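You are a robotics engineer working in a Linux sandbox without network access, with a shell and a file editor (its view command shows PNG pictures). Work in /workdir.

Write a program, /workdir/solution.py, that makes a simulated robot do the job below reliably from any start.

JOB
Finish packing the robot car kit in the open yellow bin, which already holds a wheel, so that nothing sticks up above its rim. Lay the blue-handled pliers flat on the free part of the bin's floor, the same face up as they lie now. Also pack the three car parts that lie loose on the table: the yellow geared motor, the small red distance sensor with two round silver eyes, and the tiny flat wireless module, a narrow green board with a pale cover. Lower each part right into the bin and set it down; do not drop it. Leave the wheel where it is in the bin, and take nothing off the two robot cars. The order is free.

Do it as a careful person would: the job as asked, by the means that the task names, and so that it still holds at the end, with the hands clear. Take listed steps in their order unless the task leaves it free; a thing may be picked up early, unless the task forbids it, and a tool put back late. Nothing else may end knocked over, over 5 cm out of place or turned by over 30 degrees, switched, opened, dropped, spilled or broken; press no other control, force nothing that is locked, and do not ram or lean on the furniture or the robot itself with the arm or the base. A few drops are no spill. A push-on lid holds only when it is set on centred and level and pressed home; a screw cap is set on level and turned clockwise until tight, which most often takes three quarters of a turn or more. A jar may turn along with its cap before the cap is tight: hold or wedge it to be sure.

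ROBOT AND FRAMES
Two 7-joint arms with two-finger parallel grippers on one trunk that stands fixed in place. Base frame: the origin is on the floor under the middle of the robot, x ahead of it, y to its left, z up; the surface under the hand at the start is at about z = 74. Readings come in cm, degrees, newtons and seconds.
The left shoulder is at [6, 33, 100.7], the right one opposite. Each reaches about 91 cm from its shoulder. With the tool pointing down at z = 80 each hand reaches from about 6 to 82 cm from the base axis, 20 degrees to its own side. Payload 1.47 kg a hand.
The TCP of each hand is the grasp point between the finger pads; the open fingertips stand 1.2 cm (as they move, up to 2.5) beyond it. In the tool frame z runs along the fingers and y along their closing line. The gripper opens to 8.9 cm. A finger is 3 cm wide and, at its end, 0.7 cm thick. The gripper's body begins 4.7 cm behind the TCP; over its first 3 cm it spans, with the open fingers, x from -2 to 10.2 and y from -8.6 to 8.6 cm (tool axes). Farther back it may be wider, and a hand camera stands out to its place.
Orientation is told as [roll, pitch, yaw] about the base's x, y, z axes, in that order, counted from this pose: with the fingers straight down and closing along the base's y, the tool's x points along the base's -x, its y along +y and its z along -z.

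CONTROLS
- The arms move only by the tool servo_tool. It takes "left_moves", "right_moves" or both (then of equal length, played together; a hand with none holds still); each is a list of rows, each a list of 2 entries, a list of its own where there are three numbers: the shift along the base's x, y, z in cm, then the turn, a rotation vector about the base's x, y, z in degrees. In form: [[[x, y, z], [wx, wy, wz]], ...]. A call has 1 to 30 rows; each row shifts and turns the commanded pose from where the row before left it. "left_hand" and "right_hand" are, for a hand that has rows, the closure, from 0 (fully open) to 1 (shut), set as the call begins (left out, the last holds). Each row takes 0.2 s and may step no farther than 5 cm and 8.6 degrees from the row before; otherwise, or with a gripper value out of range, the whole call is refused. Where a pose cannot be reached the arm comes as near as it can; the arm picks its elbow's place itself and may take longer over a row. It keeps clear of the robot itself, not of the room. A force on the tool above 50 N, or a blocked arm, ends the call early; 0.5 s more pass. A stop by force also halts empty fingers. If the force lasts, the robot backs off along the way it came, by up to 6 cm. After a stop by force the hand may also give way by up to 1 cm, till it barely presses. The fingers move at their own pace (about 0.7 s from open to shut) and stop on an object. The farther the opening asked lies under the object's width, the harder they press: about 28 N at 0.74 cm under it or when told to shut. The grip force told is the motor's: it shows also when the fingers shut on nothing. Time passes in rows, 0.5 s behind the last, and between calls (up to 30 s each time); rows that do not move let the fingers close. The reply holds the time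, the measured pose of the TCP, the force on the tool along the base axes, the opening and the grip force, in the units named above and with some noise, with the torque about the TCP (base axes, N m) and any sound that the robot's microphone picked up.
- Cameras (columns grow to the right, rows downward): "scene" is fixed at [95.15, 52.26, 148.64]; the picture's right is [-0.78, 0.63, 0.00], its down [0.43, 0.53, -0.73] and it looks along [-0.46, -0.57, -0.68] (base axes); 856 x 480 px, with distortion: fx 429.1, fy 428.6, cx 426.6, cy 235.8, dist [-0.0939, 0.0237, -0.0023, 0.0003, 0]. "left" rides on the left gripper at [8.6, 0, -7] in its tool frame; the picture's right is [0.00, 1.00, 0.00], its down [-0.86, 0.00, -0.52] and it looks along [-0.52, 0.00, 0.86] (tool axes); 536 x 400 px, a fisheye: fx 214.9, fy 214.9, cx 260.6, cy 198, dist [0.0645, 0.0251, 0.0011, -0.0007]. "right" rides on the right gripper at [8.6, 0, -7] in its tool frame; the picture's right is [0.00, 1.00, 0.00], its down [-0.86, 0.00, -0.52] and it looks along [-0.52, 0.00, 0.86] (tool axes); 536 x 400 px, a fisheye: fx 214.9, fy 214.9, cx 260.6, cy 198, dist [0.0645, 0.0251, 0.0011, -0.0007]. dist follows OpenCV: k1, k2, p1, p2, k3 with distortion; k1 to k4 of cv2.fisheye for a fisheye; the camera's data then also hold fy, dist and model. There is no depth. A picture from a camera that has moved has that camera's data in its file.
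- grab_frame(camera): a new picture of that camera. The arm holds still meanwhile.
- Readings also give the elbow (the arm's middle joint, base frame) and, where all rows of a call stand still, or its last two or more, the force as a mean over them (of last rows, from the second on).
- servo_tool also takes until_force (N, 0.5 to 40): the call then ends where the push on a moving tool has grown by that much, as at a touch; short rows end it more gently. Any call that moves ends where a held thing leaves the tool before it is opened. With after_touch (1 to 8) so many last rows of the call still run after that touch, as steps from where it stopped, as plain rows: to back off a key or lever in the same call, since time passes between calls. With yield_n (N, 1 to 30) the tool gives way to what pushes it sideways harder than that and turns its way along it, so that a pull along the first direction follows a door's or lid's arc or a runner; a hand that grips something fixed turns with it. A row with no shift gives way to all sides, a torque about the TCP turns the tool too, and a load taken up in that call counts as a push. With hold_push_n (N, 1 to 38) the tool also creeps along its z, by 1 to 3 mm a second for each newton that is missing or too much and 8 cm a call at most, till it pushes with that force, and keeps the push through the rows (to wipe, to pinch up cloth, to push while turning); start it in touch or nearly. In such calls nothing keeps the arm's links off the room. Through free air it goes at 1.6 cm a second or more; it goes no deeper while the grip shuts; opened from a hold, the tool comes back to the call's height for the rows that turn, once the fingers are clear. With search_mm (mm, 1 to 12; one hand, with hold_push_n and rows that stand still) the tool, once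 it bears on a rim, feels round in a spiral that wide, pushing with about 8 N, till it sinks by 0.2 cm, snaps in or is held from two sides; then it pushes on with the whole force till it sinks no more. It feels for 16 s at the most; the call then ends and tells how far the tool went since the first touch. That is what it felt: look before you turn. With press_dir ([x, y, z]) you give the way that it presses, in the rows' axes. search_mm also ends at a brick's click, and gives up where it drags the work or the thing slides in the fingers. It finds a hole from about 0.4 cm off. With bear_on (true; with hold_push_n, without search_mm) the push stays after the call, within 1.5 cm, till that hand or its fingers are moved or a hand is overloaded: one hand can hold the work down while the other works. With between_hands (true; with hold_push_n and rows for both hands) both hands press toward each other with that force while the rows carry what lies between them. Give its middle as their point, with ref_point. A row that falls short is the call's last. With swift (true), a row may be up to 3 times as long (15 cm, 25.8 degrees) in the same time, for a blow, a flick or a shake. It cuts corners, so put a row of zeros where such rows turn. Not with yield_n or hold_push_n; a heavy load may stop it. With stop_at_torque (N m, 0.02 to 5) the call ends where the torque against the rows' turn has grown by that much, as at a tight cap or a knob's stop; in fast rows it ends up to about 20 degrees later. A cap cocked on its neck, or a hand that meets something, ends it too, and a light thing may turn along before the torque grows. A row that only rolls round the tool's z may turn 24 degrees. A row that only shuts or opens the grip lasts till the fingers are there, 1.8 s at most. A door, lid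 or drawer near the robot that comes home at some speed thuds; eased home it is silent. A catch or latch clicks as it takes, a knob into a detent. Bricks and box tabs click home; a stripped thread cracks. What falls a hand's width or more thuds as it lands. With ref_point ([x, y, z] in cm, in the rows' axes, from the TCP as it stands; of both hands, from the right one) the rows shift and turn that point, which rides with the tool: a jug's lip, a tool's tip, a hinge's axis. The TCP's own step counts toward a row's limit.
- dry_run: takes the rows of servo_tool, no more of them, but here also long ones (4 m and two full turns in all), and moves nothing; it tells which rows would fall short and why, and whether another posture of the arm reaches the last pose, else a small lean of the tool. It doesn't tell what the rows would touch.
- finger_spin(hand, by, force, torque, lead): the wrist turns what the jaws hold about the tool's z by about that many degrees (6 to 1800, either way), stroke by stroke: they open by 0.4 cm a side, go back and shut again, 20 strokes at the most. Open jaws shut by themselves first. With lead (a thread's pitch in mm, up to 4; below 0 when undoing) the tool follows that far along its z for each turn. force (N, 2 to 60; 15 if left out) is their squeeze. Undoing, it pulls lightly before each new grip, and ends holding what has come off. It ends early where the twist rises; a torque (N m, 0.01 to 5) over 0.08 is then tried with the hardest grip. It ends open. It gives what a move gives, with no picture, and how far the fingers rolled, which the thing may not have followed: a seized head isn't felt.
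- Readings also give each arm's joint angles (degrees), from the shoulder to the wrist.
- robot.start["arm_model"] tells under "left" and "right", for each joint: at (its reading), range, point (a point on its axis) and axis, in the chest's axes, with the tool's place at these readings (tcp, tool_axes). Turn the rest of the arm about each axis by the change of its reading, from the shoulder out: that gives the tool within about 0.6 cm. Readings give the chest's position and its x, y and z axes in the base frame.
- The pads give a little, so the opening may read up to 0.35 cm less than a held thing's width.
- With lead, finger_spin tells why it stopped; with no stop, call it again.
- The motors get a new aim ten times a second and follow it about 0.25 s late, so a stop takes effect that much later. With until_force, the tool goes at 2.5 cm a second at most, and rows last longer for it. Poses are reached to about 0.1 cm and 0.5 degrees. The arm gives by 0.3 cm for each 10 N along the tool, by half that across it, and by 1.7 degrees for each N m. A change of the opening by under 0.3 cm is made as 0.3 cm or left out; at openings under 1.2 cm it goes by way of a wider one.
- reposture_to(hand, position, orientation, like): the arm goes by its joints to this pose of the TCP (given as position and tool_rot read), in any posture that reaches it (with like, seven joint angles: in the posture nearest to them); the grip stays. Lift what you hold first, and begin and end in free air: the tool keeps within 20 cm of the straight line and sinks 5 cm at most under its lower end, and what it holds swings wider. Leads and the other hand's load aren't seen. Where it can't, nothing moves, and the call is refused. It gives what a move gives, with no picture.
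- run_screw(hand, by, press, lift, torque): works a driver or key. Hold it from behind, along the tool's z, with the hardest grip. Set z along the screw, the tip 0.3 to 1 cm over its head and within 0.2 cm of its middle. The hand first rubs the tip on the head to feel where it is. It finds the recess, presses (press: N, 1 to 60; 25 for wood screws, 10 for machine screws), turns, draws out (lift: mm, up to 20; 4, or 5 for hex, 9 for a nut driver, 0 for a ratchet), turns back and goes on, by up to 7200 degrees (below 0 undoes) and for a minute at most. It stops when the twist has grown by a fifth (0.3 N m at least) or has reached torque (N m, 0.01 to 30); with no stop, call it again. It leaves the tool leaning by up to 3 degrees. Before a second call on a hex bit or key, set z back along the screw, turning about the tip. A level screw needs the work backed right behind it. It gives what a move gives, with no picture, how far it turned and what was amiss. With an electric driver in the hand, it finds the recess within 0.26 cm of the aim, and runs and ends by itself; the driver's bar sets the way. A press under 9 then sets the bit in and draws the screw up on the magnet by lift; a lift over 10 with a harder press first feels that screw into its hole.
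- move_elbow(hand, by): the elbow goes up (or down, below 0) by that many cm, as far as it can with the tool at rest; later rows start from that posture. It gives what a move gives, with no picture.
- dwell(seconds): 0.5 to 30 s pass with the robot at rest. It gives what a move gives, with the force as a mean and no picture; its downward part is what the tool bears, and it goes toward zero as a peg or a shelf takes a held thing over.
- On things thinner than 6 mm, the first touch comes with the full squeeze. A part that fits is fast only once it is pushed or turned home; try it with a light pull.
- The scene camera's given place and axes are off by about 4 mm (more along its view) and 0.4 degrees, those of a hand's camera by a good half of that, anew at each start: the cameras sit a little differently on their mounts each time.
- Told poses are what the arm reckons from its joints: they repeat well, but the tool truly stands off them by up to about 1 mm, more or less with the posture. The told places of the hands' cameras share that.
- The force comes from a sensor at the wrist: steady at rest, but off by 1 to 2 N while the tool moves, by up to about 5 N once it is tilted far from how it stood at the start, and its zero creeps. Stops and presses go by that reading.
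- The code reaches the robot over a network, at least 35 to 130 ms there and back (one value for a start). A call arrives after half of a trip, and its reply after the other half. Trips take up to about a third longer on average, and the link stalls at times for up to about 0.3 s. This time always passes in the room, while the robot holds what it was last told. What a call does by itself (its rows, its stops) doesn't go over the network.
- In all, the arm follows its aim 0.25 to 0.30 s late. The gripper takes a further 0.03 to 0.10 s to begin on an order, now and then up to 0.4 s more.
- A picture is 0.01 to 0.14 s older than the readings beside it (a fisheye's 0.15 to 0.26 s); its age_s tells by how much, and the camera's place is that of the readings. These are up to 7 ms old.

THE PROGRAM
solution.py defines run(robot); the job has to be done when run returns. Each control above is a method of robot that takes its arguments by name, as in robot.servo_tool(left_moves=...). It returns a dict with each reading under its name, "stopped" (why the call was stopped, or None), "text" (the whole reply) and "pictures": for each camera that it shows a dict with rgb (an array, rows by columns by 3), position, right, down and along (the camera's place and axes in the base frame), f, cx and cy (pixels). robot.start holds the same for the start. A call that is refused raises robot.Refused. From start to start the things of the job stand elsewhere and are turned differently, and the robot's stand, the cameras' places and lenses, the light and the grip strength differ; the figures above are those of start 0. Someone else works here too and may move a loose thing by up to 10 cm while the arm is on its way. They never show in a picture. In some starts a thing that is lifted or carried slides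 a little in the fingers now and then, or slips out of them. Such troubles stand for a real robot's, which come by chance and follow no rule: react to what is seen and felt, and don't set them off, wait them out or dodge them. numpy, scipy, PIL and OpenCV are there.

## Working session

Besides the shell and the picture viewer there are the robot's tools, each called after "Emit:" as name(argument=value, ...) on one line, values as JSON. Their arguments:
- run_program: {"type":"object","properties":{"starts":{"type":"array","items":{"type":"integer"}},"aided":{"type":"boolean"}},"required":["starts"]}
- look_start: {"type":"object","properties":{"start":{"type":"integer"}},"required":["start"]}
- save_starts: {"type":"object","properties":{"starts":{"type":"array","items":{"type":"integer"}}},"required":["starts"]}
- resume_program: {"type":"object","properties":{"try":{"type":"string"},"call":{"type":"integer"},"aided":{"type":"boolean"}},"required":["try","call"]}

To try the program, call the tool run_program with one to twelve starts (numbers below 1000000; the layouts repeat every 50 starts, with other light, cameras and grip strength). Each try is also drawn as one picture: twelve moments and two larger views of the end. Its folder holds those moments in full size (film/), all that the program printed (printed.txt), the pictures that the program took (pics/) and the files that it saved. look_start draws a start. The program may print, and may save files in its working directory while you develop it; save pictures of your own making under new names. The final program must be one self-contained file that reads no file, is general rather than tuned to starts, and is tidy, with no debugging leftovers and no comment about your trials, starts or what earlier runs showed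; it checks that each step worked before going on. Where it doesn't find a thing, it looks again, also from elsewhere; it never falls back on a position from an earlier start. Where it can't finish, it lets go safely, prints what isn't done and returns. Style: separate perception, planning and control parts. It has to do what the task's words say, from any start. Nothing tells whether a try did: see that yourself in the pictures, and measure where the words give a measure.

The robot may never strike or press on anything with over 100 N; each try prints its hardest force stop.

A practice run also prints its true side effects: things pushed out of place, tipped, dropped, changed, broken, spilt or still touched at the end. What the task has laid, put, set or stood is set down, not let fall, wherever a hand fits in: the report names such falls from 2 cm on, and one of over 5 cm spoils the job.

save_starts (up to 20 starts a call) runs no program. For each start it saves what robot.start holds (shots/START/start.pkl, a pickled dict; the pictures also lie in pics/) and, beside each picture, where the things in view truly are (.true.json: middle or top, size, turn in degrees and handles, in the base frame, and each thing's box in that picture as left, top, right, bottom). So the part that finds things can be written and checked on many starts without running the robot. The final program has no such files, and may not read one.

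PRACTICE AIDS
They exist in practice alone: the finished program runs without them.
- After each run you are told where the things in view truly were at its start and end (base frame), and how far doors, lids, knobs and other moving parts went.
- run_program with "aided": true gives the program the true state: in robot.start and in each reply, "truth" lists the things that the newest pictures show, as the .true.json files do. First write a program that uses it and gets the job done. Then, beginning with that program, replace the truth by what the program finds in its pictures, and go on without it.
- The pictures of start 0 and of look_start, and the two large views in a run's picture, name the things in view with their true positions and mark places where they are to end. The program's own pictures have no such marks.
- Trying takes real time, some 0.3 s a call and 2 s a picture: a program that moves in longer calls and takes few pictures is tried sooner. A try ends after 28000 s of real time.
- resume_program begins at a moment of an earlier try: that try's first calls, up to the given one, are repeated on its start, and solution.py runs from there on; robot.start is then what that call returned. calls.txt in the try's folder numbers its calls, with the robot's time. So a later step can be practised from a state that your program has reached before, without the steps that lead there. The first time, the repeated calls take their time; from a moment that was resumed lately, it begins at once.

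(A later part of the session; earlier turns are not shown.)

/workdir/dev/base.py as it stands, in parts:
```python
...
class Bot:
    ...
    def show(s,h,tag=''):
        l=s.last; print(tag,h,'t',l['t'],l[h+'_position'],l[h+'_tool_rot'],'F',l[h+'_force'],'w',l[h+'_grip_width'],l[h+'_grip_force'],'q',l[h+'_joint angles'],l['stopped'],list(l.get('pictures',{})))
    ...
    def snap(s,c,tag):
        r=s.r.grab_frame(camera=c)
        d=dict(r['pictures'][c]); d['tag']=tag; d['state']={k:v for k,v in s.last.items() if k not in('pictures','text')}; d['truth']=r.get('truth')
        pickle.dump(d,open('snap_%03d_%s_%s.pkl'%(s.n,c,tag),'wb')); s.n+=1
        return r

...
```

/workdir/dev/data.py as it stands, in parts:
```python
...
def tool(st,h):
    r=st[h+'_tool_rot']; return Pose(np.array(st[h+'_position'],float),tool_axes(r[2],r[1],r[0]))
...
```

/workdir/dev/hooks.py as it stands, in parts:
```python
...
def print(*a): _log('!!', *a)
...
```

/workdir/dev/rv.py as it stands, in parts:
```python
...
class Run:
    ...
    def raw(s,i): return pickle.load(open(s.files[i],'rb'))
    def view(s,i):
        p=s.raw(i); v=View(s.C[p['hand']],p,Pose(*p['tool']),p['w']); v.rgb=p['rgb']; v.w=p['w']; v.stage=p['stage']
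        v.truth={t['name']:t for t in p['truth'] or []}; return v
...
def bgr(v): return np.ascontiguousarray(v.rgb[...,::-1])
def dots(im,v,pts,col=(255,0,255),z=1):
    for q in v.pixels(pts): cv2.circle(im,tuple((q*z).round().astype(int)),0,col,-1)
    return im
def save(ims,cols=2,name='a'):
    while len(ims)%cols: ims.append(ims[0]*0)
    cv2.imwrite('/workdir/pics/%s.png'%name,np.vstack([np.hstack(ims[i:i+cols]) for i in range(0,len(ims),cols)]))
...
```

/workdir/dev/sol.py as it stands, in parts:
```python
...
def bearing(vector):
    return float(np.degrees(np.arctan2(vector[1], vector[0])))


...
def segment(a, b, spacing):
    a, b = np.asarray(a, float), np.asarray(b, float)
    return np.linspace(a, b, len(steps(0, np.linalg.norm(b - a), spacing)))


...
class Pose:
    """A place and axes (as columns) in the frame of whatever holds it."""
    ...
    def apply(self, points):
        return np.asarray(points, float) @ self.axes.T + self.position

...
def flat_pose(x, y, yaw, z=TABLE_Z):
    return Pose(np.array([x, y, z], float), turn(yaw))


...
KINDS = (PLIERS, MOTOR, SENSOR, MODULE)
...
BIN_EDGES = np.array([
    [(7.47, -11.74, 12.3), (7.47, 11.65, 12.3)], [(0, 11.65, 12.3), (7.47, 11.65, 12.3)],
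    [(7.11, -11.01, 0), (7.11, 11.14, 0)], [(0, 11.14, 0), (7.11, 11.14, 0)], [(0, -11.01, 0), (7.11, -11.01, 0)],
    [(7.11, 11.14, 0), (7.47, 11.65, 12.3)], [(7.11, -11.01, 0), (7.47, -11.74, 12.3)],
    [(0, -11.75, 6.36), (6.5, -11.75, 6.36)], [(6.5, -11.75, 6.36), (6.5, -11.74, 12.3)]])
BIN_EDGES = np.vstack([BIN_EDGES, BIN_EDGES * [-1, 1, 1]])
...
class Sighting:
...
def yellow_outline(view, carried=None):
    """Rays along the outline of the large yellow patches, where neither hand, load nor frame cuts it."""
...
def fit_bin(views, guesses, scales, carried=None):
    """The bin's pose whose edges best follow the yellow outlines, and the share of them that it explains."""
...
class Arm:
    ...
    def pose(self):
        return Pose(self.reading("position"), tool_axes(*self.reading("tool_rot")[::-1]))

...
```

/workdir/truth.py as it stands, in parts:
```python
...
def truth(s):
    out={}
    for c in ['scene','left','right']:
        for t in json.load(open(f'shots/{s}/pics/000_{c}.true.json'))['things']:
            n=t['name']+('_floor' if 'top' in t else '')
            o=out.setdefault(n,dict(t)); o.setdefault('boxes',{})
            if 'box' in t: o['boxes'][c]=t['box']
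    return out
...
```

Emit:
run_program(starts=[3,4,5,6,8,9], aided=true)

```text
start 3: the program ran to its end; ended at 868 s after 428 calls; force stops 0; side effects: none; picture: runs/014_start3/film.png
truly, at the start (base frame, cm): pliers middle [66.7, 7.2, 74.8], turned -179.0 degrees; parts bin top [46.0, 5.0, 74.4], turned 0.0 degrees; wireless module middle [75.2, 22.2, 74.3], turned -4.0 degrees; parts bin middle [46.0, 5.0, 80.2], turned 0.0 degrees; geared motor middle [57.7, -22.3, 75.1], turned -178.0 degrees; distance sensor middle [83.2, 9.3, 74.9], turned 1.0 degrees; spare wheel middle [49.4, 10.5, 75.6], turned -90.0 degrees; empty tape core middle [63.5, -20.5, 74.9], turned -90.0 degrees
truly, at the end (base frame, cm): pliers middle [40.7, 4.5, 75.2], turned -96.0 degrees; parts bin top [45.6, 4.5, 74.4], turned 1.0 degrees; wireless module middle [71.9, 24.7, 74.3], turned -19.0 degrees; parts bin middle [45.6, 4.5, 80.2], turned 1.0 degrees; geared motor middle [48.7, 3.8, 75.5], turned 91.0 degrees; distance sensor middle [65.5, 5.0, 74.9], turned 2.0 degrees
truly, parts that move: kitchen scale tare button slides from 0 (shut) to 2 (open) mm: -0 at the start, -0 to -0 on the way, -0 at the end; tester plunger slides from 0 (shut) to 8 (open) mm: -0 at the start, -0 to -0 on the way, -0 at the end; test wheel turns from 0 (shut) to 360 (open) degrees: -0 at the start, -0 to -0 on the way, -0 at the end; caster wheel turns from 0 (shut) to 360 (open) degrees: 2.8 at the start, 2.8 to 2.8 on the way, 2.8 at the end; drive wheel turns from 0 (shut) to 360 (open) degrees: -0 at the start, -0 to -0 on the way, -0 at the end; upload button slides from 0 (shut) to 1 (open) mm: -0 at the start, -0 to -0 on the way, -0 at the end

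start 4: the program ran to its end; ended at 316 s after 161 calls; force stops 0; side effects: none; picture: runs/014_start4/film.png
truly, at the start (base frame, cm): pliers middle [54.6, -6.4, 74.8], turned 82.0 degrees; parts bin top [41.0, 5.0, 74.4], turned 0.0 degrees; wireless module middle [74.0, 15.6, 74.3], turned 146.0 degrees; parts bin middle [41.0, 5.0, 80.2], turned 0.0 degrees; geared motor middle [35.6, -16.3, 75.1], turned -104.0 degrees; distance sensor middle [74.9, -9.8, 74.9], turned -147.0 degrees; spare wheel middle [44.4, 10.5, 75.6], turned -90.0 degrees; empty tape core middle [58.5, -20.5, 74.9], turned -90.0 degrees
truly, at the end (base frame, cm): pliers middle [39.0, 4.8, 75.2], turned 85.0 degrees; parts bin top [41.0, 5.0, 74.4], turned 0.0 degrees; wireless module middle [43.4, 3.9, 74.7], turned 17.0 degrees; parts bin middle [41.0, 5.0, 80.2], turned 0.0 degrees; geared motor middle [44.2, -1.9, 75.5], turned 89.0 degrees; distance sensor middle [44.5, 2.0, 75.3], turned 176.0 degrees; kitchen scale tare button middle [37.4, 63.5, 75.9], slid to -0.0 (shut 0.0, open 0.2)
truly, parts that move: kitchen scale tare button slides from 0 (shut) to 2 (open) mm: -0 at the start, -0 to -0 on the way, -0 at the end; tester plunger slides from 0 (shut) to 8 (open) mm: -0 at the start, -0 to -0 on the way, -0 at the end; test wheel turns from 0 (shut) to 360 (open) degrees: -0 at the start, -0 to -0 on the way, -0 at the end; drive wheel turns from 0 (shut) to 360 (open) degrees: -0 at the start, -0 to -0 on the way, -0 at the end; upload button slides from 0 (shut) to 1 (open) mm: -0 at the start, -0 to -0 on the way, -0 at the end

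start 5: the program ran to its end; ended at 315 s after 162 calls; force stops 0; side effects: none; picture: runs/014_start5/film.png
truly, at the start (base frame, cm): pliers middle [63.9, 10.1, 74.8], turned -14.0 degrees; parts bin top [46.0, 10.0, 74.4], turned 0.0 degrees; wireless module middle [81.8, 17.3, 74.3], turned 130.0 degrees; parts bin middle [46.0, 10.0, 80.2], turned 0.0 degrees; geared motor middle [47.2, -36.6, 75.1], turned -145.0 degrees; distance sensor middle [79.6, 1.6, 74.9], turned -83.0 degrees; spare wheel middle [49.4, 15.5, 75.6], turned -90.0 degrees
truly, at the end (base frame, cm): pliers middle [41.9, 9.4, 75.2], turned -93.0 degrees; parts bin top [46.0, 10.0, 74.4], turned 0.0 degrees; wireless module middle [46.0, 1.9, 74.7], turned 105.0 degrees; parts bin middle [46.0, 10.0, 80.2], turned 0.0 degrees; geared motor middle [49.2, 9.0, 75.5], turned 90.0 degrees; distance sensor middle [49.4, 4.3, 75.3], turned 2.0 degrees; kitchen scale tare button middle [42.4, 68.5, 75.9], slid to -0.0 (shut 0.0, open 0.2)
truly, parts that move: kitchen scale tare button slides from 0 (shut) to 2 (open) mm: -0 at the start, -0 to -0 on the way, -0 at the end; tester plunger slides from 0 (shut) to 8 (open) mm: -0 at the start, -0 to -0 on the way, -0 at the end; test wheel turns from 0 (shut) to 360 (open) degrees: -0 at the start, -0 to -0 on the way, -0 at the end; voltage dial turns from 0 (shut) to 270 (open) degrees: 0 at the start, 0 to 0 on the way, 0 at the end; supply switch turns from -12 (shut) to 12 (open) degrees: -12 at the start, -12 to -12 on the way, -12 at the end; upload button slides from 0 (shut) to 1 (open) mm: -0 at the start, -0 to -0 on the way, -0 at the end; drive wheel turns from 0 (shut) to 360 (open) degrees: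 -0 at the start, -0 to -0 on the way, -0 at the end

start 6: the program ran to its end; ended at 359 s after 188 calls; force stops 0; side effects: none; picture: runs/014_start6/film.png
truly, at the start (base frame, cm): pliers middle [61.9, 12.7, 74.8], turned 163.0 degrees; parts bin top [41.0, 15.0, 74.4], turned 0.0 degrees; wireless module middle [83.6, 5.0, 74.3], turned 94.0 degrees; parts bin middle [41.0, 15.0, 80.2], turned 0.0 degrees; geared motor middle [43.3, -24.2, 75.1], turned 122.0 degrees; distance sensor middle [75.0, 14.9, 74.9], turned -47.0 degrees; spare wheel middle [44.4, 20.5, 75.6], turned -90.0 degrees; marker pen middle [58.0, 31.0, 74.9], turned -70.0 degrees; empty tape core middle [58.5, -10.5, 74.9], turned -90.0 degrees
truly, at the end (base frame, cm): pliers middle [38.2, 15.3, 75.2], turned 95.0 degrees; parts bin top [41.0, 15.0, 74.4], turned 0.0 degrees; wireless module middle [40.0, 9.2, 75.9], turned -16.0 degrees; parts bin middle [41.0, 15.0, 80.2], turned 0.0 degrees; geared motor middle [44.4, 14.1, 75.5], turned 90.0 degrees; distance sensor middle [44.7, 9.4, 75.3], turned 2.0 degrees; sponge middle [48.5, -59.0, 75.6]
truly, parts that move: tester plunger slides from 0 (shut) to 8 (open) mm: -0 at the start, -0 to -0 on the way, -0 at the end; test wheel turns from 0 (shut) to 360 (open) degrees: -0 at the start, -0 to -0 on the way, -0 at the end; voltage dial turns from 0 (shut) to 270 (open) degrees: 0 at the start, 0 to 0 on the way, 0 at the end; supply switch turns from -12 (shut) to 12 (open) degrees: -12 at the start, -12 to -12 on the way, -12 at the end; drive wheel turns from 0 (shut) to 360 (open) degrees: -0 at the start, -0 to -0 on the way, -0 at the end; caster fork turns from 0 (shut) to 360 (open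) degrees: 0 at the start, 0 to 0 on the way, 0 at the end; caster wheel turns from 0 (shut) to 360 (open) degrees: -0 at the start, -0 to -0 on the way, -0 at the end

start 8: the program ran to its end; ended at 461 s after 231 calls; force stops 0; side effects: none; picture: runs/014_start8/film.png
truly, at the start (base frame, cm): pliers middle [53.6, 3.9, 74.8], turned 77.0 degrees; parts bin top [41.0, 10.0, 74.4], turned 0.0 degrees; wireless module middle [70.5, 23.1, 74.3], turned 168.0 degrees; parts bin middle [41.0, 10.0, 80.2], turned 0.0 degrees; geared motor middle [61.8, -1.8, 75.1], turned 124.0 degrees; distance sensor middle [72.5, 3.9, 74.9], turned 110.0 degrees; spare wheel middle [44.4, 15.5, 75.6], turned -90.0 degrees; marker pen middle [58.0, 26.0, 74.9], turned -70.0 degrees; cross screwdriver middle [57.5, 43.0, 75.5], turned -78.0 degrees; empty tape core middle [58.5, -15.5, 74.9], turned -90.0 degrees
truly, at the end (base frame, cm): pliers middle [37.8, 10.0, 75.2], turned 97.0 degrees; parts bin top [41.0, 10.0, 74.4], turned 0.0 degrees; wireless module middle [39.6, 10.5, 75.4], turned 21.0 degrees; parts bin middle [41.0, 10.0, 80.2], turned 0.0 degrees; geared motor middle [44.3, 7.4, 75.5], turned 90.0 degrees; distance sensor middle [44.6, 3.3, 75.3], turned 175.0 degrees; kitchen scale tare button middle [37.4, 68.5, 75.9], slid to -0.0 (shut 0.0, open 0.2); sponge middle [48.5, -64.0, 75.6]
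truly, parts that move: kitchen scale tare button slides from 0 (shut) to 2 (open) mm: -0 at the start, -0 to -0 on the way, -0 at the end; upload button slides from 0 (shut) to 1 (open) mm: -0 at the start, -0 to -0 on the way, -0 at the end; tester plunger slides from 0 (shut) to 8 (open) mm: -0 at the start, -0 to -0 on the way, -0 at the end; test wheel turns from 0 (shut) to 360 (open) degrees: -0 at the start, -0 to -0 on the way, -0 at the end; voltage dial turns from 0 (shut) to 270 (open) degrees: 0 at the start, 0 to 0 on the way, 0 at the end; supply switch turns from -12 (shut) to 12 (open) degrees: -12 at the start, -12 to -12 on the way, -12 at the end; drive wheel turns from 0 (shut) to 360 (open) degrees: -0 at the start, -0 to -0 on the way, -0 at the end

start 9: the program ran to its end; ended at 316 s after 162 calls; force stops 0; side effects: none; picture: runs/014_start9/film.png
truly, at the start (base frame, cm): pliers middle [70.7, 4.1, 74.8], turned 36.0 degrees; parts bin top [46.0, 10.0, 74.4], turned 0.0 degrees; wireless module middle [75.8, 33.9, 74.3], turned -152.0 degrees; parts bin middle [46.0, 10.0, 80.2], turned 0.0 degrees; geared motor middle [47.5, -33.5, 75.1], turned 21.0 degrees; distance sensor middle [79.9, -15.3, 74.9], turned 96.0 degrees; spare wheel middle [49.4, 15.5, 75.6], turned -90.0 degrees
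truly, at the end (base frame, cm): pliers middle [43.3, 10.0, 75.2], turned 95.0 degrees; parts bin top [46.0, 10.0, 74.4], turned 0.0 degrees; wireless module middle [44.7, 5.4, 75.6], turned -164.0 degrees; parts bin middle [46.0, 10.0, 80.2], turned 0.0 degrees; geared motor middle [49.1, 9.1, 75.5], turned 90.0 degrees; distance sensor middle [49.8, 4.2, 75.3], turned -177.0 degrees; kitchen scale tare button middle [42.4, 68.5, 75.9], slid to -0.0 (shut 0.0, open 0.2)
truly, parts that move: kitchen scale tare button slides from 0 (shut) to 2 (open) mm: -0 at the start, -0 to -0 on the way, -0 at the end; tester plunger slides from 0 (shut) to 8 (open) mm: -0 at the start, -0 to -0 on the way, -0 at the end; test wheel turns from 0 (shut) to 360 (open) degrees: -0 at the start, -0 to -0 on the way, -0 at the end; voltage dial turns from 0 (shut) to 270 (open) degrees: 0 at the start, 0 to 0 on the way, 0 at the end; supply switch turns from -12 (shut) to 12 (open) degrees: -12 at the start, -12 to -12 on the way, -12 at the end; drive wheel turns from 0 (shut) to 360 (open) degrees: -0 at the start, -0 to -0 on the way, -0 at the end; upload button slides from 0 (shut) to 1 (open) mm: -0 at the start, -0 to -0 on the way, -0 at the end
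```

```bash
cd /workdir; cut -c1-190 runs/014_start3/log.txt | grep -v measure_bin; echo; for s in 4 5 6 8 9; do echo "== $s"; grep -E '!!|STOP|plan|lower|held' runs/014_start$s/log.txt | grep -v 'pinch' | cut -c1-150; done
```

```text
[ 41|38] survey [46.08  5.02] 0.1 true [46.0, 5.0] 0.0 wheel [3.5 5.5] plie 0.89 [66.52  6.53] | gear 0.74 [ 57.83 -22.05] | dist 0.83 [83.55  9.32] | wire 0.64 [75.4  22.12]
[ 41|38] plan pliers right site [-2.    1.92  1.44] flip -1 skew 0 tilt 20 lean -10 play 0.6 strain 0.65 cost 4.96 lvl 0.4 -> [-1.25  1.  ] [-110.   20.  -20.]
[ 64|43] close_in #12 0.89 err [0.03 0.15 0.  ] 0 tilt 1/0
[ 76|49] pinch w 1.40 held [-2.6  -1.82  2.03]
[ 81|50] carry w 1.40 q [ -7.  21.  48. 111.  16.  50. -45.] elbow z 127
[ 82|52]   held #13 w 1.40 err [-0.13  0.13 -0.01] -5 tilt 8/9
[ 89|53] carry w 1.40 q [ 25.  36.   2. 101.  -7.  21.  35.] elbow z 121
[ 95|56] lower True early 0.11 at [19.92 -8.26  3.27] [175.  20. -10.] F [-0.6  0.7 -1.2] w 1.40
[ 98|58] put_on_table 
[ 98|58] let_go 
[ 98|58] !! pliers: it could not be set down in the bin
[ 98|58] plan pliers right site [-2.    1.92  1.44] flip -1 skew 0 tilt 20 lean -10 play 0.6 strain 0.71 cost 4.98 lvl 0.4 -> [-1.25  1.  ] [-110.   20.  -20.]
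[109|64] close_in #14 0.85 err [ 0.11 -0.05  0.  ] 1 tilt 1/0
[121|70] pinch w 1.40 held [-2.56 -1.82  2.04]
[126|71] carry w 1.40 q [  1.  19.  39. 110.  20.  51. -49.] elbow z 127
[127|73]   held #15 w 1.40 err [-0.08  0.21 -0.02] -5 tilt 8/9
[140|77] lower True early -0.01 at [-1.25  1.    3.67] [-111.   20.  -20.] F [-0.5  1.7 -0.7] w 1.40
[154|88] confirm #17 None err [-0.07  0.14  0.37] -4 tilt 1/9 at [-4.16 -0.05  1.57] bin [45.76  5.11] -0.9 true [45.8, 4.9] -1.0
[154|88] plan geared right site [0.5  0.   1.83] flip -1 skew 0 tilt 0 lean 0 play 1.0 strain 0.53 cost 3.12 lvl 0.4 -> [ 2.5 -1. ] [180.   0.  -5.]
[170|94] close_in #18 0.78 err [ 0.01 -0.01  0.  ] -1 tilt 0/0
[182|100] pinch w 1.83 held [ 0.53 -0.    1.57]
[187|101] carry w 1.83 q [ 38.  18.   3. 104.   4.  55.  39.] elbow z 127
[188|103]   held #19 w 1.83 err [-0.05 -0.    0.04] 0 tilt 5/5
[201|107] lower True early -0.02 at [ 2.5  -1.    3.14] [179.   0.  -5.] F [-0.5  0.5  0.4] w 1.83
[215|118] confirm #21 None err [ 0.01 -0.01  0.06] 0 tilt 0/5 at [ 3.   -0.84  1.56] bin [45.83  5.08] -0.9 true [45.8, 4.9] -1.0
[215|118] plan distan left site [0.  0.  1.6] flip -1 skew 0 tilt -30 lean 0 play 1.0 strain 0.72 cost 4.50 lvl 0.4 -> [ 0.25 -4.5 ] [-120.  -20.   15.]
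[231|125] close_in #22 0.76 err [-0.63 -0.06  0.  ] -3 tilt 17/17
[244|132] pinch w 1.40 held [0.69 0.   2.24]
[253|135] carry w 1.36 q [  30.   39.   -8.   98.  -27.   18. -130.] elbow z 120
[261|138] lower True early -0.13 at [23.87  2.02  3.34] [  1. -30.   0.] F [-0.1  0.2  0.6] w 1.36
[264|140] put_on_table 
[264|140] let_go 
[264|140] !! distance sensor: the tool did not get to its pose
[264|140] plan distan left site [0.  0.  1.6] flip 1 skew 0 tilt 10 lean 0 play 1.0 strain 0.08 cost 2.39 lvl 0.4 -> [ 3.5 -5. ] [180.  10.  10.]
[283|145] !! distance sensor: it lies otherwise than thought
[283|145] plan distan left site [0.  0.  1.6] flip 1 skew 0 tilt 10 lean 0 play 1.0 strain 0.08 cost 2.37 lvl 0.4 -> [ 3.5 -5. ] [180.  10.  10.]
[301|150] close_in #24 0.78 err [ 0.33 -0.05  0.  ] 2 tilt 17/17
[313|156] pinch w 1.56 held [-0.2   0.    2.01]
[317|157] carry w 1.52 q [ 30.   8.   7. 120.   3.  39.  33.] elbow z 129
[318|159]   held #25 w 1.52 err [ 0.33 -0.01 -0.15] -0 tilt 11/10
[325|163] lower False early 14.34 at [ 3.5  -5.    3.54] [-180.   10.   10.] F [0.  0.1 0.1] w 1.40
[326|165]   held #26 w 1.40 err [ 0.39 -0.16 -0.1 ] -1 tilt 13/10
[334|169] lower False early 14.43 at [ 3.5 -7.   3.7] [-170.   15.   20.] F [-0.1  0.1  0.4] w 1.40
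[335|171]   held #27 w 1.40 err [ 0.35 -0.12 -0.05] -2 tilt 24/20
[340|172] carry w 1.40 q [26. 40. -0. 88. -7. 43. 34.] elbow z 120
[347|175] lower True early -0.04 at [18.36  0.17  3.07] [-177.   10.    0.] F [-0.1  0.2  0.4] w 1.36
[350|177] put_on_table 
[350|177] let_go 
[350|177] !! distance sensor: the bin is not where it was
[350|177] plan distan left site [0.  0.  1.6] flip 1 skew 0 tilt 10 lean 0 play 1.0 strain 0.08 cost 2.37 lvl 0.4 -> [ 3.5 -5. ] [180.  10.  10.]
[364|182] !! distance sensor: it lies otherwise than thought
[364|182] plan distan left site [0.  0.  1.6] flip 1 skew 0 tilt 10 lean 0 play 1.0 strain 0.08 cost 2.35 lvl 0.4 -> [ 3.5 -5. ] [180.  10.  10.]
[379|187] close_in #29 0.80 err [0.24 0.01 0.  ] 3 tilt 17/17
[391|193] pinch w 1.56 held [-0.16  0.    1.89]
[394|194] carry w 1.56 q [ 28.  10.   8. 117.   1.  39.  34.] elbow z 129
[395|196]   held #30 w 1.56 err [ 0.18 -0.06 -0.23] 0 tilt 16/10
[401|200] lower False early 14.40 at [ 3.5  -5.    3.41] [-180.   10.   10.] F [-0.1  0.2  0.1] w 1.56
[402|202]   held #31 w 1.56 err [ 0.25 -0.1  -0.26] -0 tilt 16/10
[410|206] lower False early 14.26 at [ 3.5  -7.    3.65] [-170.   15.   20.] F [0.  0.4 0.2] w 1.56
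[411|208]   held #32 w 1.56 err [ 0.31 -0.05 -0.22] -0 tilt 25/20
[416|209] carry w 1.56 q [26. 40.  0. 88. -8. 43. 36.] elbow z 120
[423|212] lower True early -0.15 at [18.01  0.19  2.94] [-175.   10.    0.] F [0.2 0.3 0.7] w 1.56
[426|214] put_on_table 
[426|214] let_go 
[426|214] !! distance sensor: the bin is not where it was
[426|214] plan distan left site [0.  0.  1.6] flip 1 skew 0 tilt 10 lean 0 play 1.0 strain 0.13 cost 2.43 lvl 0.4 -> [ 3.5 -5. ] [180.  10.  10.]
[440|219] !! distance sensor: it lies otherwise than thought
[440|219] plan wirele left site [0.  0.  1.6] flip -1 skew 0 tilt -10 lean 0 play 1.0 strain 0.08 cost 2.44 lvl 0.4 -> [ 3.  -4.5] [180.   0.   5.]
[456|224] close_in #34 0.74 err [ 0.04 -0.02 -0.05] -1 tilt 0/0
[469|230] pinch w 1.60 held [1.08 0.   2.45]
[475|231] carry w 1.60 q [  6.  18.  31. 105.  -7.  56.  40.] elbow z 127
[476|233]   held #35 w 1.60 err [ 0.03  0.   -0.03] -1 tilt 12/11
[483|237] lower False early 14.44 at [ 3.   -4.5   3.48] [-180.    0.    5.] F [-0.2  0.1  0.2] w 1.60
[484|239]   held #36 w 1.60 err [-0.04  0.01 -0.05] -1 tilt 12/11
[491|243] lower False early 14.44 at [ 2.   -6.5   3.52] [170.   0.  15.] F [-0.3  0.2  0.5] w 1.60
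[492|245]   held #37 w 1.60 err [-0.01 -0.04 -0.09] -1 tilt 19/18
[497|246] carry w 1.60 q [  7.   7.  29. 126.   9.  27.  90.] elbow z 129
[506|250] lower False early 14.30 at [ 1.25 -5.    3.58] [-119.  -10.   20.] F [0.  0.3 0.4] w 1.60
[511|251] carry w 1.60 q [  7.  42.   2.  86.   1.  42. 168.] elbow z 119
[518|254] lower True early -0.04 at [24.21 18.05  2.85] [-19. -10.   0.] F [-0.2  0.1  1. ] w 1.60
[521|256] put_on_table 
[521|256] let_go 
[521|256] !! wireless module: it could not be set down in the bin
[521|256] plan wirele left site [0.  0.  1.6] flip -1 skew 0 tilt 0 lean 0 play 1.0 strain 0.00 cost 2.05 lvl 0.4 -> [ 3.75 -5.  ] [180.  10.  10.]
[534|261] close_in #38 0.77 err [ 0.05  0.01 -0.05] -1 tilt 0/0
[546|267] pinch w 1.60 held [0.06 0.   2.33]
[552|268] carry w 1.60 q [  6.  14.  30. 114.  -7.  39.  40.] elbow z 128
[554|270]   held #39 w 1.60 err [-0.04 -0.03 -0.07] -1 tilt 15/14
[560|274] lower False early 14.21 at [ 3.5  -5.    3.39] [-179.   10.   10.] F [-0.3  0.2  0.5] w 1.60
[561|276]   held #40 w 1.60 err [ 0.05  0.04 -0.04] -1 tilt 14/13
[568|280] lower False early 14.33 at [ 3.25 -7.    3.48] [-179.    5.   20.] F [-0.1  0.3  0.4] w 1.60
[569|282]   held #41 w 1.60 err [-0.02 -0.09 -0.07] -0 tilt 21/21
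[577|286] lower False early 14.38 at [ 3.5  -5.    3.39] [-169.   10.   10.] F [-0.2  0.5  0.5] w 1.60
[584|287] carry w 1.60 q [ 11.  49.  -5.  72.   5.  59. 167.] elbow z 116
[591|290] lower True early -0.06 at [23.76 22.83  2.59] [-18.   0.   0.] F [-0.1  0.4  1. ] w 1.60
[594|292] put_on_table 
[594|292] let_go 
[594|292] !! wireless module: it could not be set down in the bin
[594|292] plan wirele left site [0.  0.  1.6] flip -1 skew 0 tilt 0 lean 0 play 1.0 strain 0.00 cost 2.03 lvl 0.4 -> [ 3.75 -5.  ] [180.  10.  10.]
[607|297] close_in #42 0.78 err [-0.01 -0.04 -0.05] -1 tilt 0/0
[620|305] !! wireless module: the fingers closed to 0.0 cm
[632|314] search 0.78 [74.37 20.11]
[632|314] plan wirele left site [0.  0.  1.6] flip -1 skew 0 tilt 0 lean 0 play 1.0 strain 0.00 cost 2.05 lvl 0.4 -> [ 3.75 -5.  ] [180.  10.  10.]
[649|320] close_in #45 0.55 err [-0.11  0.07 -0.05] -2 tilt 0/0
[662|326] pinch w 1.60 held [0.03 0.   2.35]
[668|327] carry w 1.60 q [ 13.  18.  27. 109.  -9.  42.  44.] elbow z 127
[669|329]   held #46 w 1.60 err [ 0.15 -0.02 -0.12] -1 tilt 13/14
[672|330] carry w 1.60 q [ 10.  14.  27. 114.  -7.  40.  40.] elbow z 128
[677|334] lower False early 14.34 at [ 3.75 -5.    3.39] [-179.   10.   10.] F [0.  0.2 0.3] w 1.60
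[678|336]   held #47 w 1.60 err [ 0.03 -0.03 -0.01] -1 tilt 13/14
[686|340] lower False early 14.22 at [ 3.25 -7.    3.48] [-180.    5.   20.] F [-0.3  0.4  0.2] w 1.60
[687|342]   held #48 w 1.60 err [ 0.12 -0.05 -0.09] -0 tilt 18/21
[694|346] lower False early 14.34 at [ 3.75 -5.    3.39] [-179.   10.   10.] F [0.  0.4 0.5] w 1.60
[700|347] carry w 1.60 q [ 12.  49.  -8.  72.   6.  60. 150.] elbow z 116
[708|350] lower True early -0.04 at [23.57 22.8   2.6 ] [-33.   0.   0.] F [-0.2  0.4  1.2] w 1.60
[710|352] put_on_table 
[710|352] let_go 
[710|352] !! wireless module: it could not be set down in the bin
[710|352] plan wirele left site [0.  0.  1.6] flip -1 skew 0 tilt 0 lean 0 play 1.0 strain 0.00 cost 2.05 lvl 0.4 -> [ 3.75 -5.  ] [180.  10.  10.]
[723|357] close_in #49 0.58 err [-0.07  0.02 -0.05] -1 tilt 0/0
[735|363] pinch w 1.60 held [0.01 0.   2.37]
[741|364] carry w 1.60 q [ 11.  18.  29. 109. -10.  41.  44.] elbow z 127
[742|366]   held #50 w 1.60 err [ 0.11 -0.03 -0.09] -1 tilt 15/14
[746|367] carry w 1.60 q [  8.  14.  29. 114.  -7.  40.  40.] elbow z 128
[751|371] lower False early 14.42 at [ 3.75 -5.    3.4 ] [-179.   10.   10.] F [-0.1  0.4  0.4] w 1.60
[752|373]   held #51 w 1.60 err [ 0.12 -0.05 -0.11] -2 tilt 15/14
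[759|377] lower False early 14.25 at [ 3.25 -7.    3.48] [-179.    5.   20.] F [-0.1  0.2  0.2] w 1.60
[760|379]   held #52 w 1.60 err [ 0.12 -0.04 -0.11] -1 tilt 22/21
[767|383] lower False early 14.39 at [ 3.75 -5.    3.4 ] [-179.   10.   10.] F [-0.3  0.1  0. ] w 1.60
[775|385] carry w 1.60 q [ 10.  48.  -4.  73.   4.  59. 152.] elbow z 116
[783|388] lower True early -0.06 at [23.57 22.94  2.62] [-33.   0.   0.] F [-0.3  0.1  1.1] w 1.60
[785|390] put_on_table 
[785|390] let_go 
[785|390] !! wireless module: it could not be set down in the bin
[785|390] plan wirele left site [0.  0.  1.6] flip -1 skew 0 tilt 0 lean 0 play 1.0 strain 0.00 cost 2.04 lvl 0.4 -> [ 3.75 -5.  ] [180.  10.  10.]
[799|395] close_in #53 0.59 err [-0.08  0.05 -0.05] -2 tilt 0/0
[811|401] pinch w 1.60 held [0.02 0.   2.39]
[817|402] carry w 1.60 q [ 10.  18.  30. 109. -11.  41.  45.] elbow z 127
[818|404]   held #54 w 1.60 err [ 0.11 -0.06 -0.08] -1 tilt 15/14
[826|408] lower False early 14.37 at [ 3.75 -5.    3.4 ] [-179.   10.   10.] F [0.2 0.6 0.4] w 1.60
[827|410]   held #55 w 1.60 err [ 0.16 -0.06 -0.14] -0 tilt 15/14
[834|414] lower False early 14.32 at [ 3.25 -7.    3.48] [-179.    5.   20.] F [-0.1  0.3  0.5] w 1.60
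[835|416]   held #56 w 1.60 err [ 0.12 -0.03 -0.13] -0 tilt 22/20
[842|420] lower False early 14.45 at [ 3.75 -5.    3.4 ] [-179.   10.   10.] F [-0.5  0.2  0.2] w 1.60
[849|421] carry w 1.60 q [  9.  49.  -3.  72.   3.  60. 151.] elbow z 116
[857|424] lower True early -0.11 at [23.31 22.88  2.65] [-34.   0.   0.] F [-0.2  0.4  1. ] w 1.60
[860|426] put_on_table 
[860|426] let_go 
[860|426] !! wireless module: it could not be set down in the bin

== 4
[ 42|38] plan pliers right site [-2.   -1.92  1.44] flip -1 skew 0 tilt -10 lean 0 play 0.6 strain 0.33 cost 5.06 lvl 0.4 -> [-0.75 -2.5 ] [ 90. -10. 
[ 83|52]   held #13 w 1.52 err [ 0.05 -0.08  0.17] 1 tilt 10/10
[ 97|56] lower True early -0.07 at [-0.75 -2.5   3.38] [ 90. -10.  10.] F [ 0.1 -0.5 -1.8] w 1.52
[112|67] plan geared right site [0.5  0.   1.83] flip -1 skew 0 tilt 0 lean 0 play 1.0 strain 0.04 cost 2.73 lvl 0.4 -> [ 2.75 -6.5 ] [180.   0.  15.]
[146|82]   held #17 w 1.83 err [-0.02  0.05  0.05] 0 tilt 15/15
[160|86] lower True early -0.10 at [ 2.5 -6.5  3.3] [180.   0.  15.] F [ 0.4 -0.2  0.6] w 1.83
[174|97] plan distan right site [0.  0.  1.6] flip -1 skew 0 tilt 10 lean 0 play 1.0 strain 0.29 cost 2.32 lvl 0.4 -> [ 3.5 -2.5] [180.  10.  10.]
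[206|112]   held #21 w 1.56 err [ 0.24  0.01 -0.27] -1 tilt 6/10
[220|116] lower True early -0.10 at [ 3.5  -2.5   3.39] [180.  10.  10.] F [ 0.3 -0.2  1. ] w 1.56
[234|127] plan wirele left site [0.  0.  1.6] flip 1 skew 0 tilt 0 lean 0 play 1.0 strain 0.00 cost 0.54 lvl 3.0 -> [ 2.25 -0.5 ] [180.   0.  10.]
[280|143]   held #25 w 1.60 err [ 0.05  0.03 -0.  ] -1 tilt 10/10
[298|148] lower True early -1.50 at [ 2.25 -0.5   5.77] [180.   0.  10.] F [ 0.2 -0.2 -0.4] w 1.60
== 5
[ 44|38] plan pliers left site [-2.    1.92  1.44] flip 1 skew 0 tilt 0 lean 0 play 0.6 strain 0.03 cost 5.20 lvl 0.4 -> [-1.   1.5] [80.  0. 10.]
[ 87|53]   held #13 w 1.55 err [-0.13 -0.26 -0.06] -1 tilt 10/10
[101|57] lower True early -0.06 at [-1.    1.    3.16] [80.  0. 10.] F [ 0.8 -0.3 -1.7] w 1.55
[116|68] plan geared right site [0.5  0.   1.83] flip -1 skew 0 tilt 0 lean 0 play 1.0 strain 0.00 cost 2.50 lvl 0.4 -> [ 2.5 -2. ] [180.   0.   0.]
[152|84]   held #17 w 1.85 err [-0.05 -0.08 -0.02] 0 tilt 0/0
[166|88] lower True early -0.02 at [ 2.5  -1.    3.04] [180.   0.   0.] F [ 0.3 -0.2  0.2] w 1.85
[181|99] plan distan left site [0.  0.  1.6] flip 1 skew 0 tilt 10 lean -20 play 1.0 strain 0.75 cost 3.16 lvl 0.4 -> [ 3.5 -5. ] [-170.   10.   10.]
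[222|115]   held #21 w 1.41 err [0.39 0.06 0.17] 0 tilt 12/10
[235|119] lower True early 0.23 at [ 3.5  -5.    4.09] [-170.   10.   10.] F [-1.3  0.5 -0.2] w 1.41
[249|130] plan wirele left site [0.  0.  1.6] flip -1 skew 0 tilt 30 lean 0 play 1.0 strain 1.06 cost 2.76 lvl 0.4 -> [ 0. -8.] [90. 30. -0.]
[282|145]   held #25 w 1.60 err [ 0.04 -0.01 -0.08] -1 tilt 1/1
[296|149] lower True early -0.01 at [ 0.  -8.   3.4] [89. 30. -0.] F [-1.1  0.5 -0.4] w 1.60
== 6
[ 46|38] plan pliers left site [-2.   -1.92  1.44] flip -1 skew 0 tilt -10 lean 0 play 0.6 strain 0.08 cost 4.89 lvl 0.4 -> [-0.75 -2.5 ] [ 90. -10.  
[ 92|53]   held #13 w 1.44 err [ 0.01 -0.36  0.19] 1 tilt 10/10
[105|57] lower True early -0.04 at [-1.   -2.    3.37] [100. -10.  10.] F [ 0.   0.1 -1.8] w 1.44
[120|68] plan geared right site [0.5  0.   1.83] flip -1 skew 0 tilt 0 lean 0 play 1.0 strain 0.00 cost 2.47 lvl 0.4 -> [ 2.75 -1.  ] [180.   0.  -5.]
[153|84]   held #17 w 1.84 err [-0.03  0.04  0.07] -0 tilt 5/5
[167|88] lower True early 0.00 at [ 2.75 -1.    3.11] [180.   0.  -5.] F [0.  0.1 0.3] w 1.84
[183|99] plan distan left site [0.  0.  1.6] flip 1 skew 0 tilt 10 lean 0 play 1.0 strain 0.08 cost 2.29 lvl 0.4 -> [ 3.5 -5. ] [-170.   10.   10.]
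[219|116]   held #21 w 1.36 err [ 0.13 -0.05 -0.18] -0 tilt 10/11
[233|120] lower True early -0.12 at [ 3.5  -5.    3.72] [-170.   10.   10.] F [ 0.1 -0.1  0.3] w 1.36
[288|155] plan wirele left site [0.  0.  3.8] flip 1 skew 0 tilt 50 lean 0 play 1.0 strain 3.11 cost 3.95 lvl 3.0 -> [-1.25 -6.  ] [50. 30. -5.]
[322|170]   held #31 w 3.80 err [-0.04 -0.04 -0.16] -2 tilt 20/20
[340|175] lower True early -1.67 at [-1.25 -6.    6.34] [50. 30. -5.] F [ 0.  -0.5  0.7] w 3.80
== 8
[ 86|61] plan pliers left site [-2.   -1.92  1.44] flip -1 skew 0 tilt 30 lean 10 play 0.6 strain 1.67 cost 6.83 lvl 0.4 -> [-1.  -2.5] [110.  25.  20
[120|77]   held #19 w 1.40 err [ 0.02 -0.42  0.23] 5 tilt 8/10
[134|81] lower True early 0.27 at [19.24 -3.73  3.26] [85. 30. 10.] F [ 0.3  0.2 -2.2] w 1.40
[136|83] !! pliers: it could not be set down in the bin
[136|83] plan pliers left site [-2.   -1.92  1.44] flip 1 skew 0 tilt 20 lean 0 play 0.6 strain 0.32 cost 4.85 lvl 0.4 -> [-1.25 -2.  ] [-80.  20. -10
[168|98]   held #21 w 1.40 err [-0.03  0.13  0.16] 1 tilt 9/9
[182|102] lower True early -0.09 at [-1.25 -2.    3.5 ] [-80.  20. -10.] F [ 0.8  0.1 -1.7] w 1.40
[198|113] plan geared left site [0.5  0.   1.83] flip -1 skew 0 tilt 0 lean 0 play 1.0 strain 0.57 cost 3.16 lvl 0.4 -> [ 2.75 -2.5 ] [180.   0.   0.]
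[228|128]   held #25 w 1.83 err [ 0.04 -0.01  0.06] -0 tilt 1/0
[241|132] lower True early -0.02 at [ 2.75 -2.5   3.04] [-180.    0.    0.] F [0.6 0.  0.5] w 1.83
[255|143] plan distan left site [0.  0.  1.6] flip -1 skew 0 tilt 10 lean 0 play 1.0 strain 0.08 cost 2.22 lvl 0.4 -> [ 3.5 -6.5] [180.  10.  15.]
[287|158]   held #29 w 1.55 err [ 0.17 -0.03 -0.13] 0 tilt 15/15
[301|162] lower True early -0.15 at [ 3.5  -6.    3.48] [180.  10.  15.] F [0.5 0.1 0.5] w 1.55
[314|173] plan wirele left site [0.  0.  1.6] flip 1 skew 0 tilt 0 lean 0 play 1.0 strain 0.00 cost 0.46 lvl 3.0 -> [-1.75  1.  ] [0. 0. 0.]
[366|189] !! wireless module: there is no clear way to carry it
[380|198] plan wirele left site [0.  0.  1.6] flip -1 skew 0 tilt 10 lean 0 play 1.0 strain 0.08 cost 0.54 lvl 3.0 -> [-2.   0.5] [ 0. 10.  0.]
[424|213]   held #36 w 1.60 err [-0.02 -0.03 -0.14] -2 tilt 2/0
[441|218] lower True early -1.19 at [-2.    0.5   5.88] [ 0. 10.  0.] F [ 0.4 -0.1  0. ] w 1.60
== 9
[ 45|38] plan pliers right site [-2.   -1.92  1.44] flip 1 skew 0 tilt 10 lean 0 play 0.6 strain 0.08 cost 4.91 lvl 0.4 -> [-0.75 -2.5 ] [-90.  10. -1
[ 85|52]   held #13 w 1.52 err [-0.08  0.06  0.12] 1 tilt 9/10
[ 99|56] lower True early -0.06 at [-1.   -2.    3.38] [-80.  10. -10.] F [ 0.1  0.1 -1.6] w 1.52
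[114|67] plan geared right site [0.5  0.   1.83] flip -1 skew 0 tilt 0 lean 0 play 1.0 strain 0.00 cost 2.43 lvl 0.4 -> [ 2.75 -1.  ] [180.   0.  -5.]
[146|82]   held #17 w 1.84 err [-0.08 -0.05 -0.04] -0 tilt 6/5
[160|86] lower True early -0.04 at [ 2.5  -1.    3.17] [-180.    0.   -5.] F [0.  0.  0.7] w 1.84
[175|97] plan distan right site [0.  0.  1.6] flip -1 skew 0 tilt 10 lean -20 play 1.0 strain 0.98 cost 3.04 lvl 0.4 -> [ 3.5 -6. ] [-170.   10.   15.
[208|113]   held #21 w 1.47 err [ 0.03  0.19 -0.18] 1 tilt 32/15
[222|117] lower True early -0.13 at [ 3.5  -5.    4.37] [-170.   10.   10.] F [0.1 0.1 0.6] w 1.47
[237|128] plan wirele left site [0.  0.  1.6] flip 1 skew 0 tilt -10 lean 0 play 1.0 strain 0.54 cost 1.08 lvl 3.0 -> [-0.75 -4.5 ] [  0. -10.   0.]
[278|144]   held #25 w 1.60 err [-0.03  0.   -0.  ] -1 tilt 2/0
[296|149] lower True early -1.42 at [-0.75 -4.5   5.87] [  0. -10.   0.] F [-0.2  0.   0.3] w 1.60
```

```bash
cd /workdir && awk '$1>=268 && $1<=276' runs/014_start3/calls.txt; cat > solution.py <<'EOF'
import sys; sys.path.insert(0,'/workdir/dev')
from base import *
def run(robot):
    b=Bot(robot); h='left'; b.show(h)
    for i in range(4):
        b.last=robot.servo_tool(left_moves=[[[0,0,-.5],[0,0,0]]]*(26 if i==0 else 6),until_force=5); b.show(h); print(b.last['left_ft_torque'],b.last['left_elbow'],b.last['text'][:300])
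        b.snap('scene','s'); b.snap('left','l')
        if b.last[h+'_position'][2]<79: break
EOF
```

```text
268 552.4 s servo_tool
269 553.5 s dwell
270 553.5 s grab_frame
271 555.7 s servo_tool
272 557.8 s servo_tool
273 559.1 s dwell
274 560.1 s servo_tool
275 561.2 s dwell
276 561.2 s grab_frame
```

Emit:
resume_program(try="014_start3", call=271, aided=true)

```text
start 3: the program ran to its end; ended at 561 s after 12 calls; force stops 0; side effects: a radio is still touched; parts bin is still touched; picture: runs/015_start3/film.png
truly, at the start (base frame, cm): pliers middle [66.7, 7.2, 74.8], turned -179.0 degrees; parts bin top [46.0, 5.0, 74.4], turned 0.0 degrees; wireless module middle [75.2, 22.2, 74.3], turned -4.0 degrees; parts bin middle [46.0, 5.0, 80.2], turned 0.0 degrees; geared motor middle [57.7, -22.3, 75.1], turned -178.0 degrees; distance sensor middle [83.2, 9.3, 74.9], turned 1.0 degrees; spare wheel middle [49.4, 10.5, 75.6], turned -90.0 degrees; empty tape core middle [63.5, -20.5, 74.9], turned -90.0 degrees
truly, at the end (base frame, cm): pliers middle [40.6, 4.7, 75.2], turned -96.0 degrees; parts bin top [45.5, 4.7, 74.4], turned 1.0 degrees; wireless module middle [52.2, -0.6, 86.9], turned -165.0 degrees; parts bin middle [45.5, 4.7, 80.2], turned 1.0 degrees; geared motor middle [48.5, 4.0, 75.5], turned 91.0 degrees; distance sensor middle [65.5, 5.0, 74.9], turned 2.0 degrees; spare wheel middle [48.8, 10.2, 75.6], turned -89.0 degrees; insulating tape middle [69.0, -14.0, 74.9], turned -90.0 degrees; empty tape core middle [63.5, -20.5, 74.9], turned -90.0 degrees; marker pen middle [63.0, 21.0, 74.9], turned -70.0 degrees; tester plunger middle [67.5, -27.3, 75.9], slid to -0.0 (shut 0.0, open 0.8);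 battery tester middle [67.5, -31.5, 75.3], turned -90.0 degrees; jumper wire middle [90.0, -15.0, 80.9]; jumper wire middle [90.2, -15.4, 80.3]; jumper wire middle [92.9, 7.3, 82.7]; drive wheel middle [88.1, -18.9, 77.3], turned to -0.0 degrees (shut 0.0, open 360.0)
truly, parts that move: kitchen scale tare button slides from 0 (shut) to 2 (open) mm: -0 at the start, -0 to -0 on the way, -0 at the end; tester plunger slides from 0 (shut) to 8 (open) mm: -0 at the start, -0 to -0 on the way, -0 at the end; test wheel turns from 0 (shut) to 360 (open) degrees: -0 at the start, -0 to -0 on the way, -0 at the end; caster wheel turns from 0 (shut) to 360 (open) degrees: 2.8 at the start, 2.8 to 2.8 on the way, 2.8 at the end; drive wheel turns from 0 (shut) to 360 (open) degrees: -0 at the start, -0 to -0 on the way, -0 at the end
] F [0.2, 0.0, 1.8] w 1.6 27.7 q [7.4, 16.2, 29.3, 116.7, -9.6, 35.3, 41.7] stopped in row 8 (left hand): the force on the tool changed by as much as was asked; the commanded pose now lies on the row's line, as far along as the tool got []
[-0.03, 0.01, 0.0] [18.09, 28.81, 127.59] t: 557.8
left_position: [51.74, -0.26, 89.07]
left_tool_rot: [10.0, 10.2, -179.4]
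left_force: [0.2, 0.0, 1.8]
left_ft_torque: [-0.03, 0.01, 0.0]
left_grip_width: 1.6
left_grip_force: 27.7
left_joint angles: [7.4, 16.2, 29.3, 116.7, -9.6, 35.3, 41.7]
left_elbow: [18.09, 28.81, 127.59]
right_position:
 left t 559.0 [51.74, -0.24, 89.07] [10.0, 10.2, -179.4] F [-0.3, 0.6, 1.9] w 1.6 27.9 q [7.5, 16.2, 29.2, 116.7, -9.7, 35.3, 41.7] stopped in row 2 (left hand): the force on the tool changed by as much as was asked; the commanded pose now lies on the row's line, as far along as the tool got []
[-0.03, 0.01, 0.01] [18.09, 28.81, 127.59] t: 559.0
left_position: [51.74, -0.24, 89.07]
left_tool_rot: [10.0, 10.2, -179.4]
left_force: [-0.3, 0.6, 1.9]
left_ft_torque: [-0.03, 0.01, 0.01]
left_grip_width: 1.6
left_grip_force: 27.9
left_joint angles: [7.5, 16.2, 29.2, 116.7, -9.7, 35.3, 41.7]
left_elbow: [18.09, 28.81, 127.59]
right_positio
 left t 560.1 [51.74, -0.26, 89.06] [10.0, 10.2, -179.4] F [-0.3, 0.2, 1.7] w 1.6 28.0 q [7.6, 16.2, 29.2, 116.7, -9.6, 35.3, 41.7] stopped in row 3 (left hand): the force on the tool changed by as much as was asked; the commanded pose now lies on the row's line, as far along as the tool got []
[0.0, 0.02, 0.01] [18.09, 28.81, 127.59] t: 560.1
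left_position: [51.74, -0.26, 89.06]
left_tool_rot: [10.0, 10.2, -179.4]
left_force: [-0.3, 0.2, 1.7]
left_ft_torque: [0.0, 0.02, 0.01]
left_grip_width: 1.6
left_grip_force: 28.0
left_joint angles: [7.6, 16.2, 29.2, 116.7, -9.6, 35.3, 41.7]
left_elbow: [18.09, 28.81, 127.59]
right_position:
 left t 561.3 [51.74, -0.24, 89.05] [9.9, 10.2, -179.4] F [-0.5, 0.3, 1.6] w 1.6 27.8 q [7.6, 16.2, 29.1, 116.8, -9.6, 35.3, 41.7] stopped in row 3 (left hand): the force on the tool changed by as much as was asked; the commanded pose now lies on the row's line, as far along as the tool got []
[0.02, -0.01, 0.02] [18.09, 28.81, 127.59] t: 561.3
left_position: [51.74, -0.24, 89.05]
left_tool_rot: [9.9, 10.2, -179.4]
left_force: [-0.5, 0.3, 1.6]
left_ft_torque: [0.02, -0.01, 0.02]
left_grip_width: 1.6
left_grip_force: 27.8
left_joint angles: [7.6, 16.2, 29.1, 116.8, -9.6, 35.3, 41.7]
left_elbow: [18.09, 28.81, 127.59]
right_position
```

```bash
cd /workdir && grep measure_bin runs/014_start3/log.txt | head -8; cat >> dev/rv.py <<'EOF'
KN={k.name:k for k in KINDS}
def carried(R,i,v):
    l=R.raw(i)['load']; return l and Sighting(KN[l['kind']],v.tool@Pose(*l['held']),1)
def truebin(v):
    t=v.truth['parts bin']; return flat_pose(*t['centre'][:2],t['yaw']) if 'centre' in t else flat_pose(*t['top'][:2],t['yaw'])
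EOF
python3 - <<'EOF'
import sys; sys.path.insert(0,'dev')
from rv import *
R=Run('014_start3')
ims=[]
for i in (19,25,27,39):
    v=R.view(i); c=carried(R,i,v); B=truebin(v)
    b,sh=fit_bin([v],[B],(1,.2),c); print(b.position-B.position,bearing(b.axes[:,0]),sh)
    im=bgr(v); r=yellow_outline(v,c)
    for e in BIN_EDGES: dots(im,v,B.apply(segment(*e,.5)),(255,0,0))
    dots(im,v,v.pose.position+10*r,(0,0,255)); ims.append(im[:340])
save(ims)
EOF
```

```text
[ 82|52] measure_bin [46.    5.18] 0.1 true [46.0, 5.0] 0.0
[127|73] measure_bin [45.76  5.11] -0.9 true [45.8, 4.9] -1.0
[188|103] measure_bin [45.83  5.08] -0.9 true [45.8, 4.9] -1.0
[318|159] measure_bin [46.8   4.96] 0.3 true [45.0, 5.0] 0.0
[326|165] measure_bin [47.24  4.96] 0.3 true [45.0, 5.0] 0.0
[395|196] measure_bin [47.48  4.94] 0.2 true [45.0, 5.0] 0.0
[402|202] measure_bin [47.57  4.93] 0.4 true [45.1, 5.0] 0.0
[476|233] measure_bin [48.26  4.94] 0.2 true [45.1, 4.9] 0.0
[0.03 0.17 0.  ] -0.8637226265609449 1.0
[ 0.08 -0.02  0.  ] 0.2537744772998232 1.0
[ 0.14 -0.79  0.  ] 0.24679895722046358 0.552
[ 0.02 -0.    0.  ] 0.5446887246933562 1.0
```

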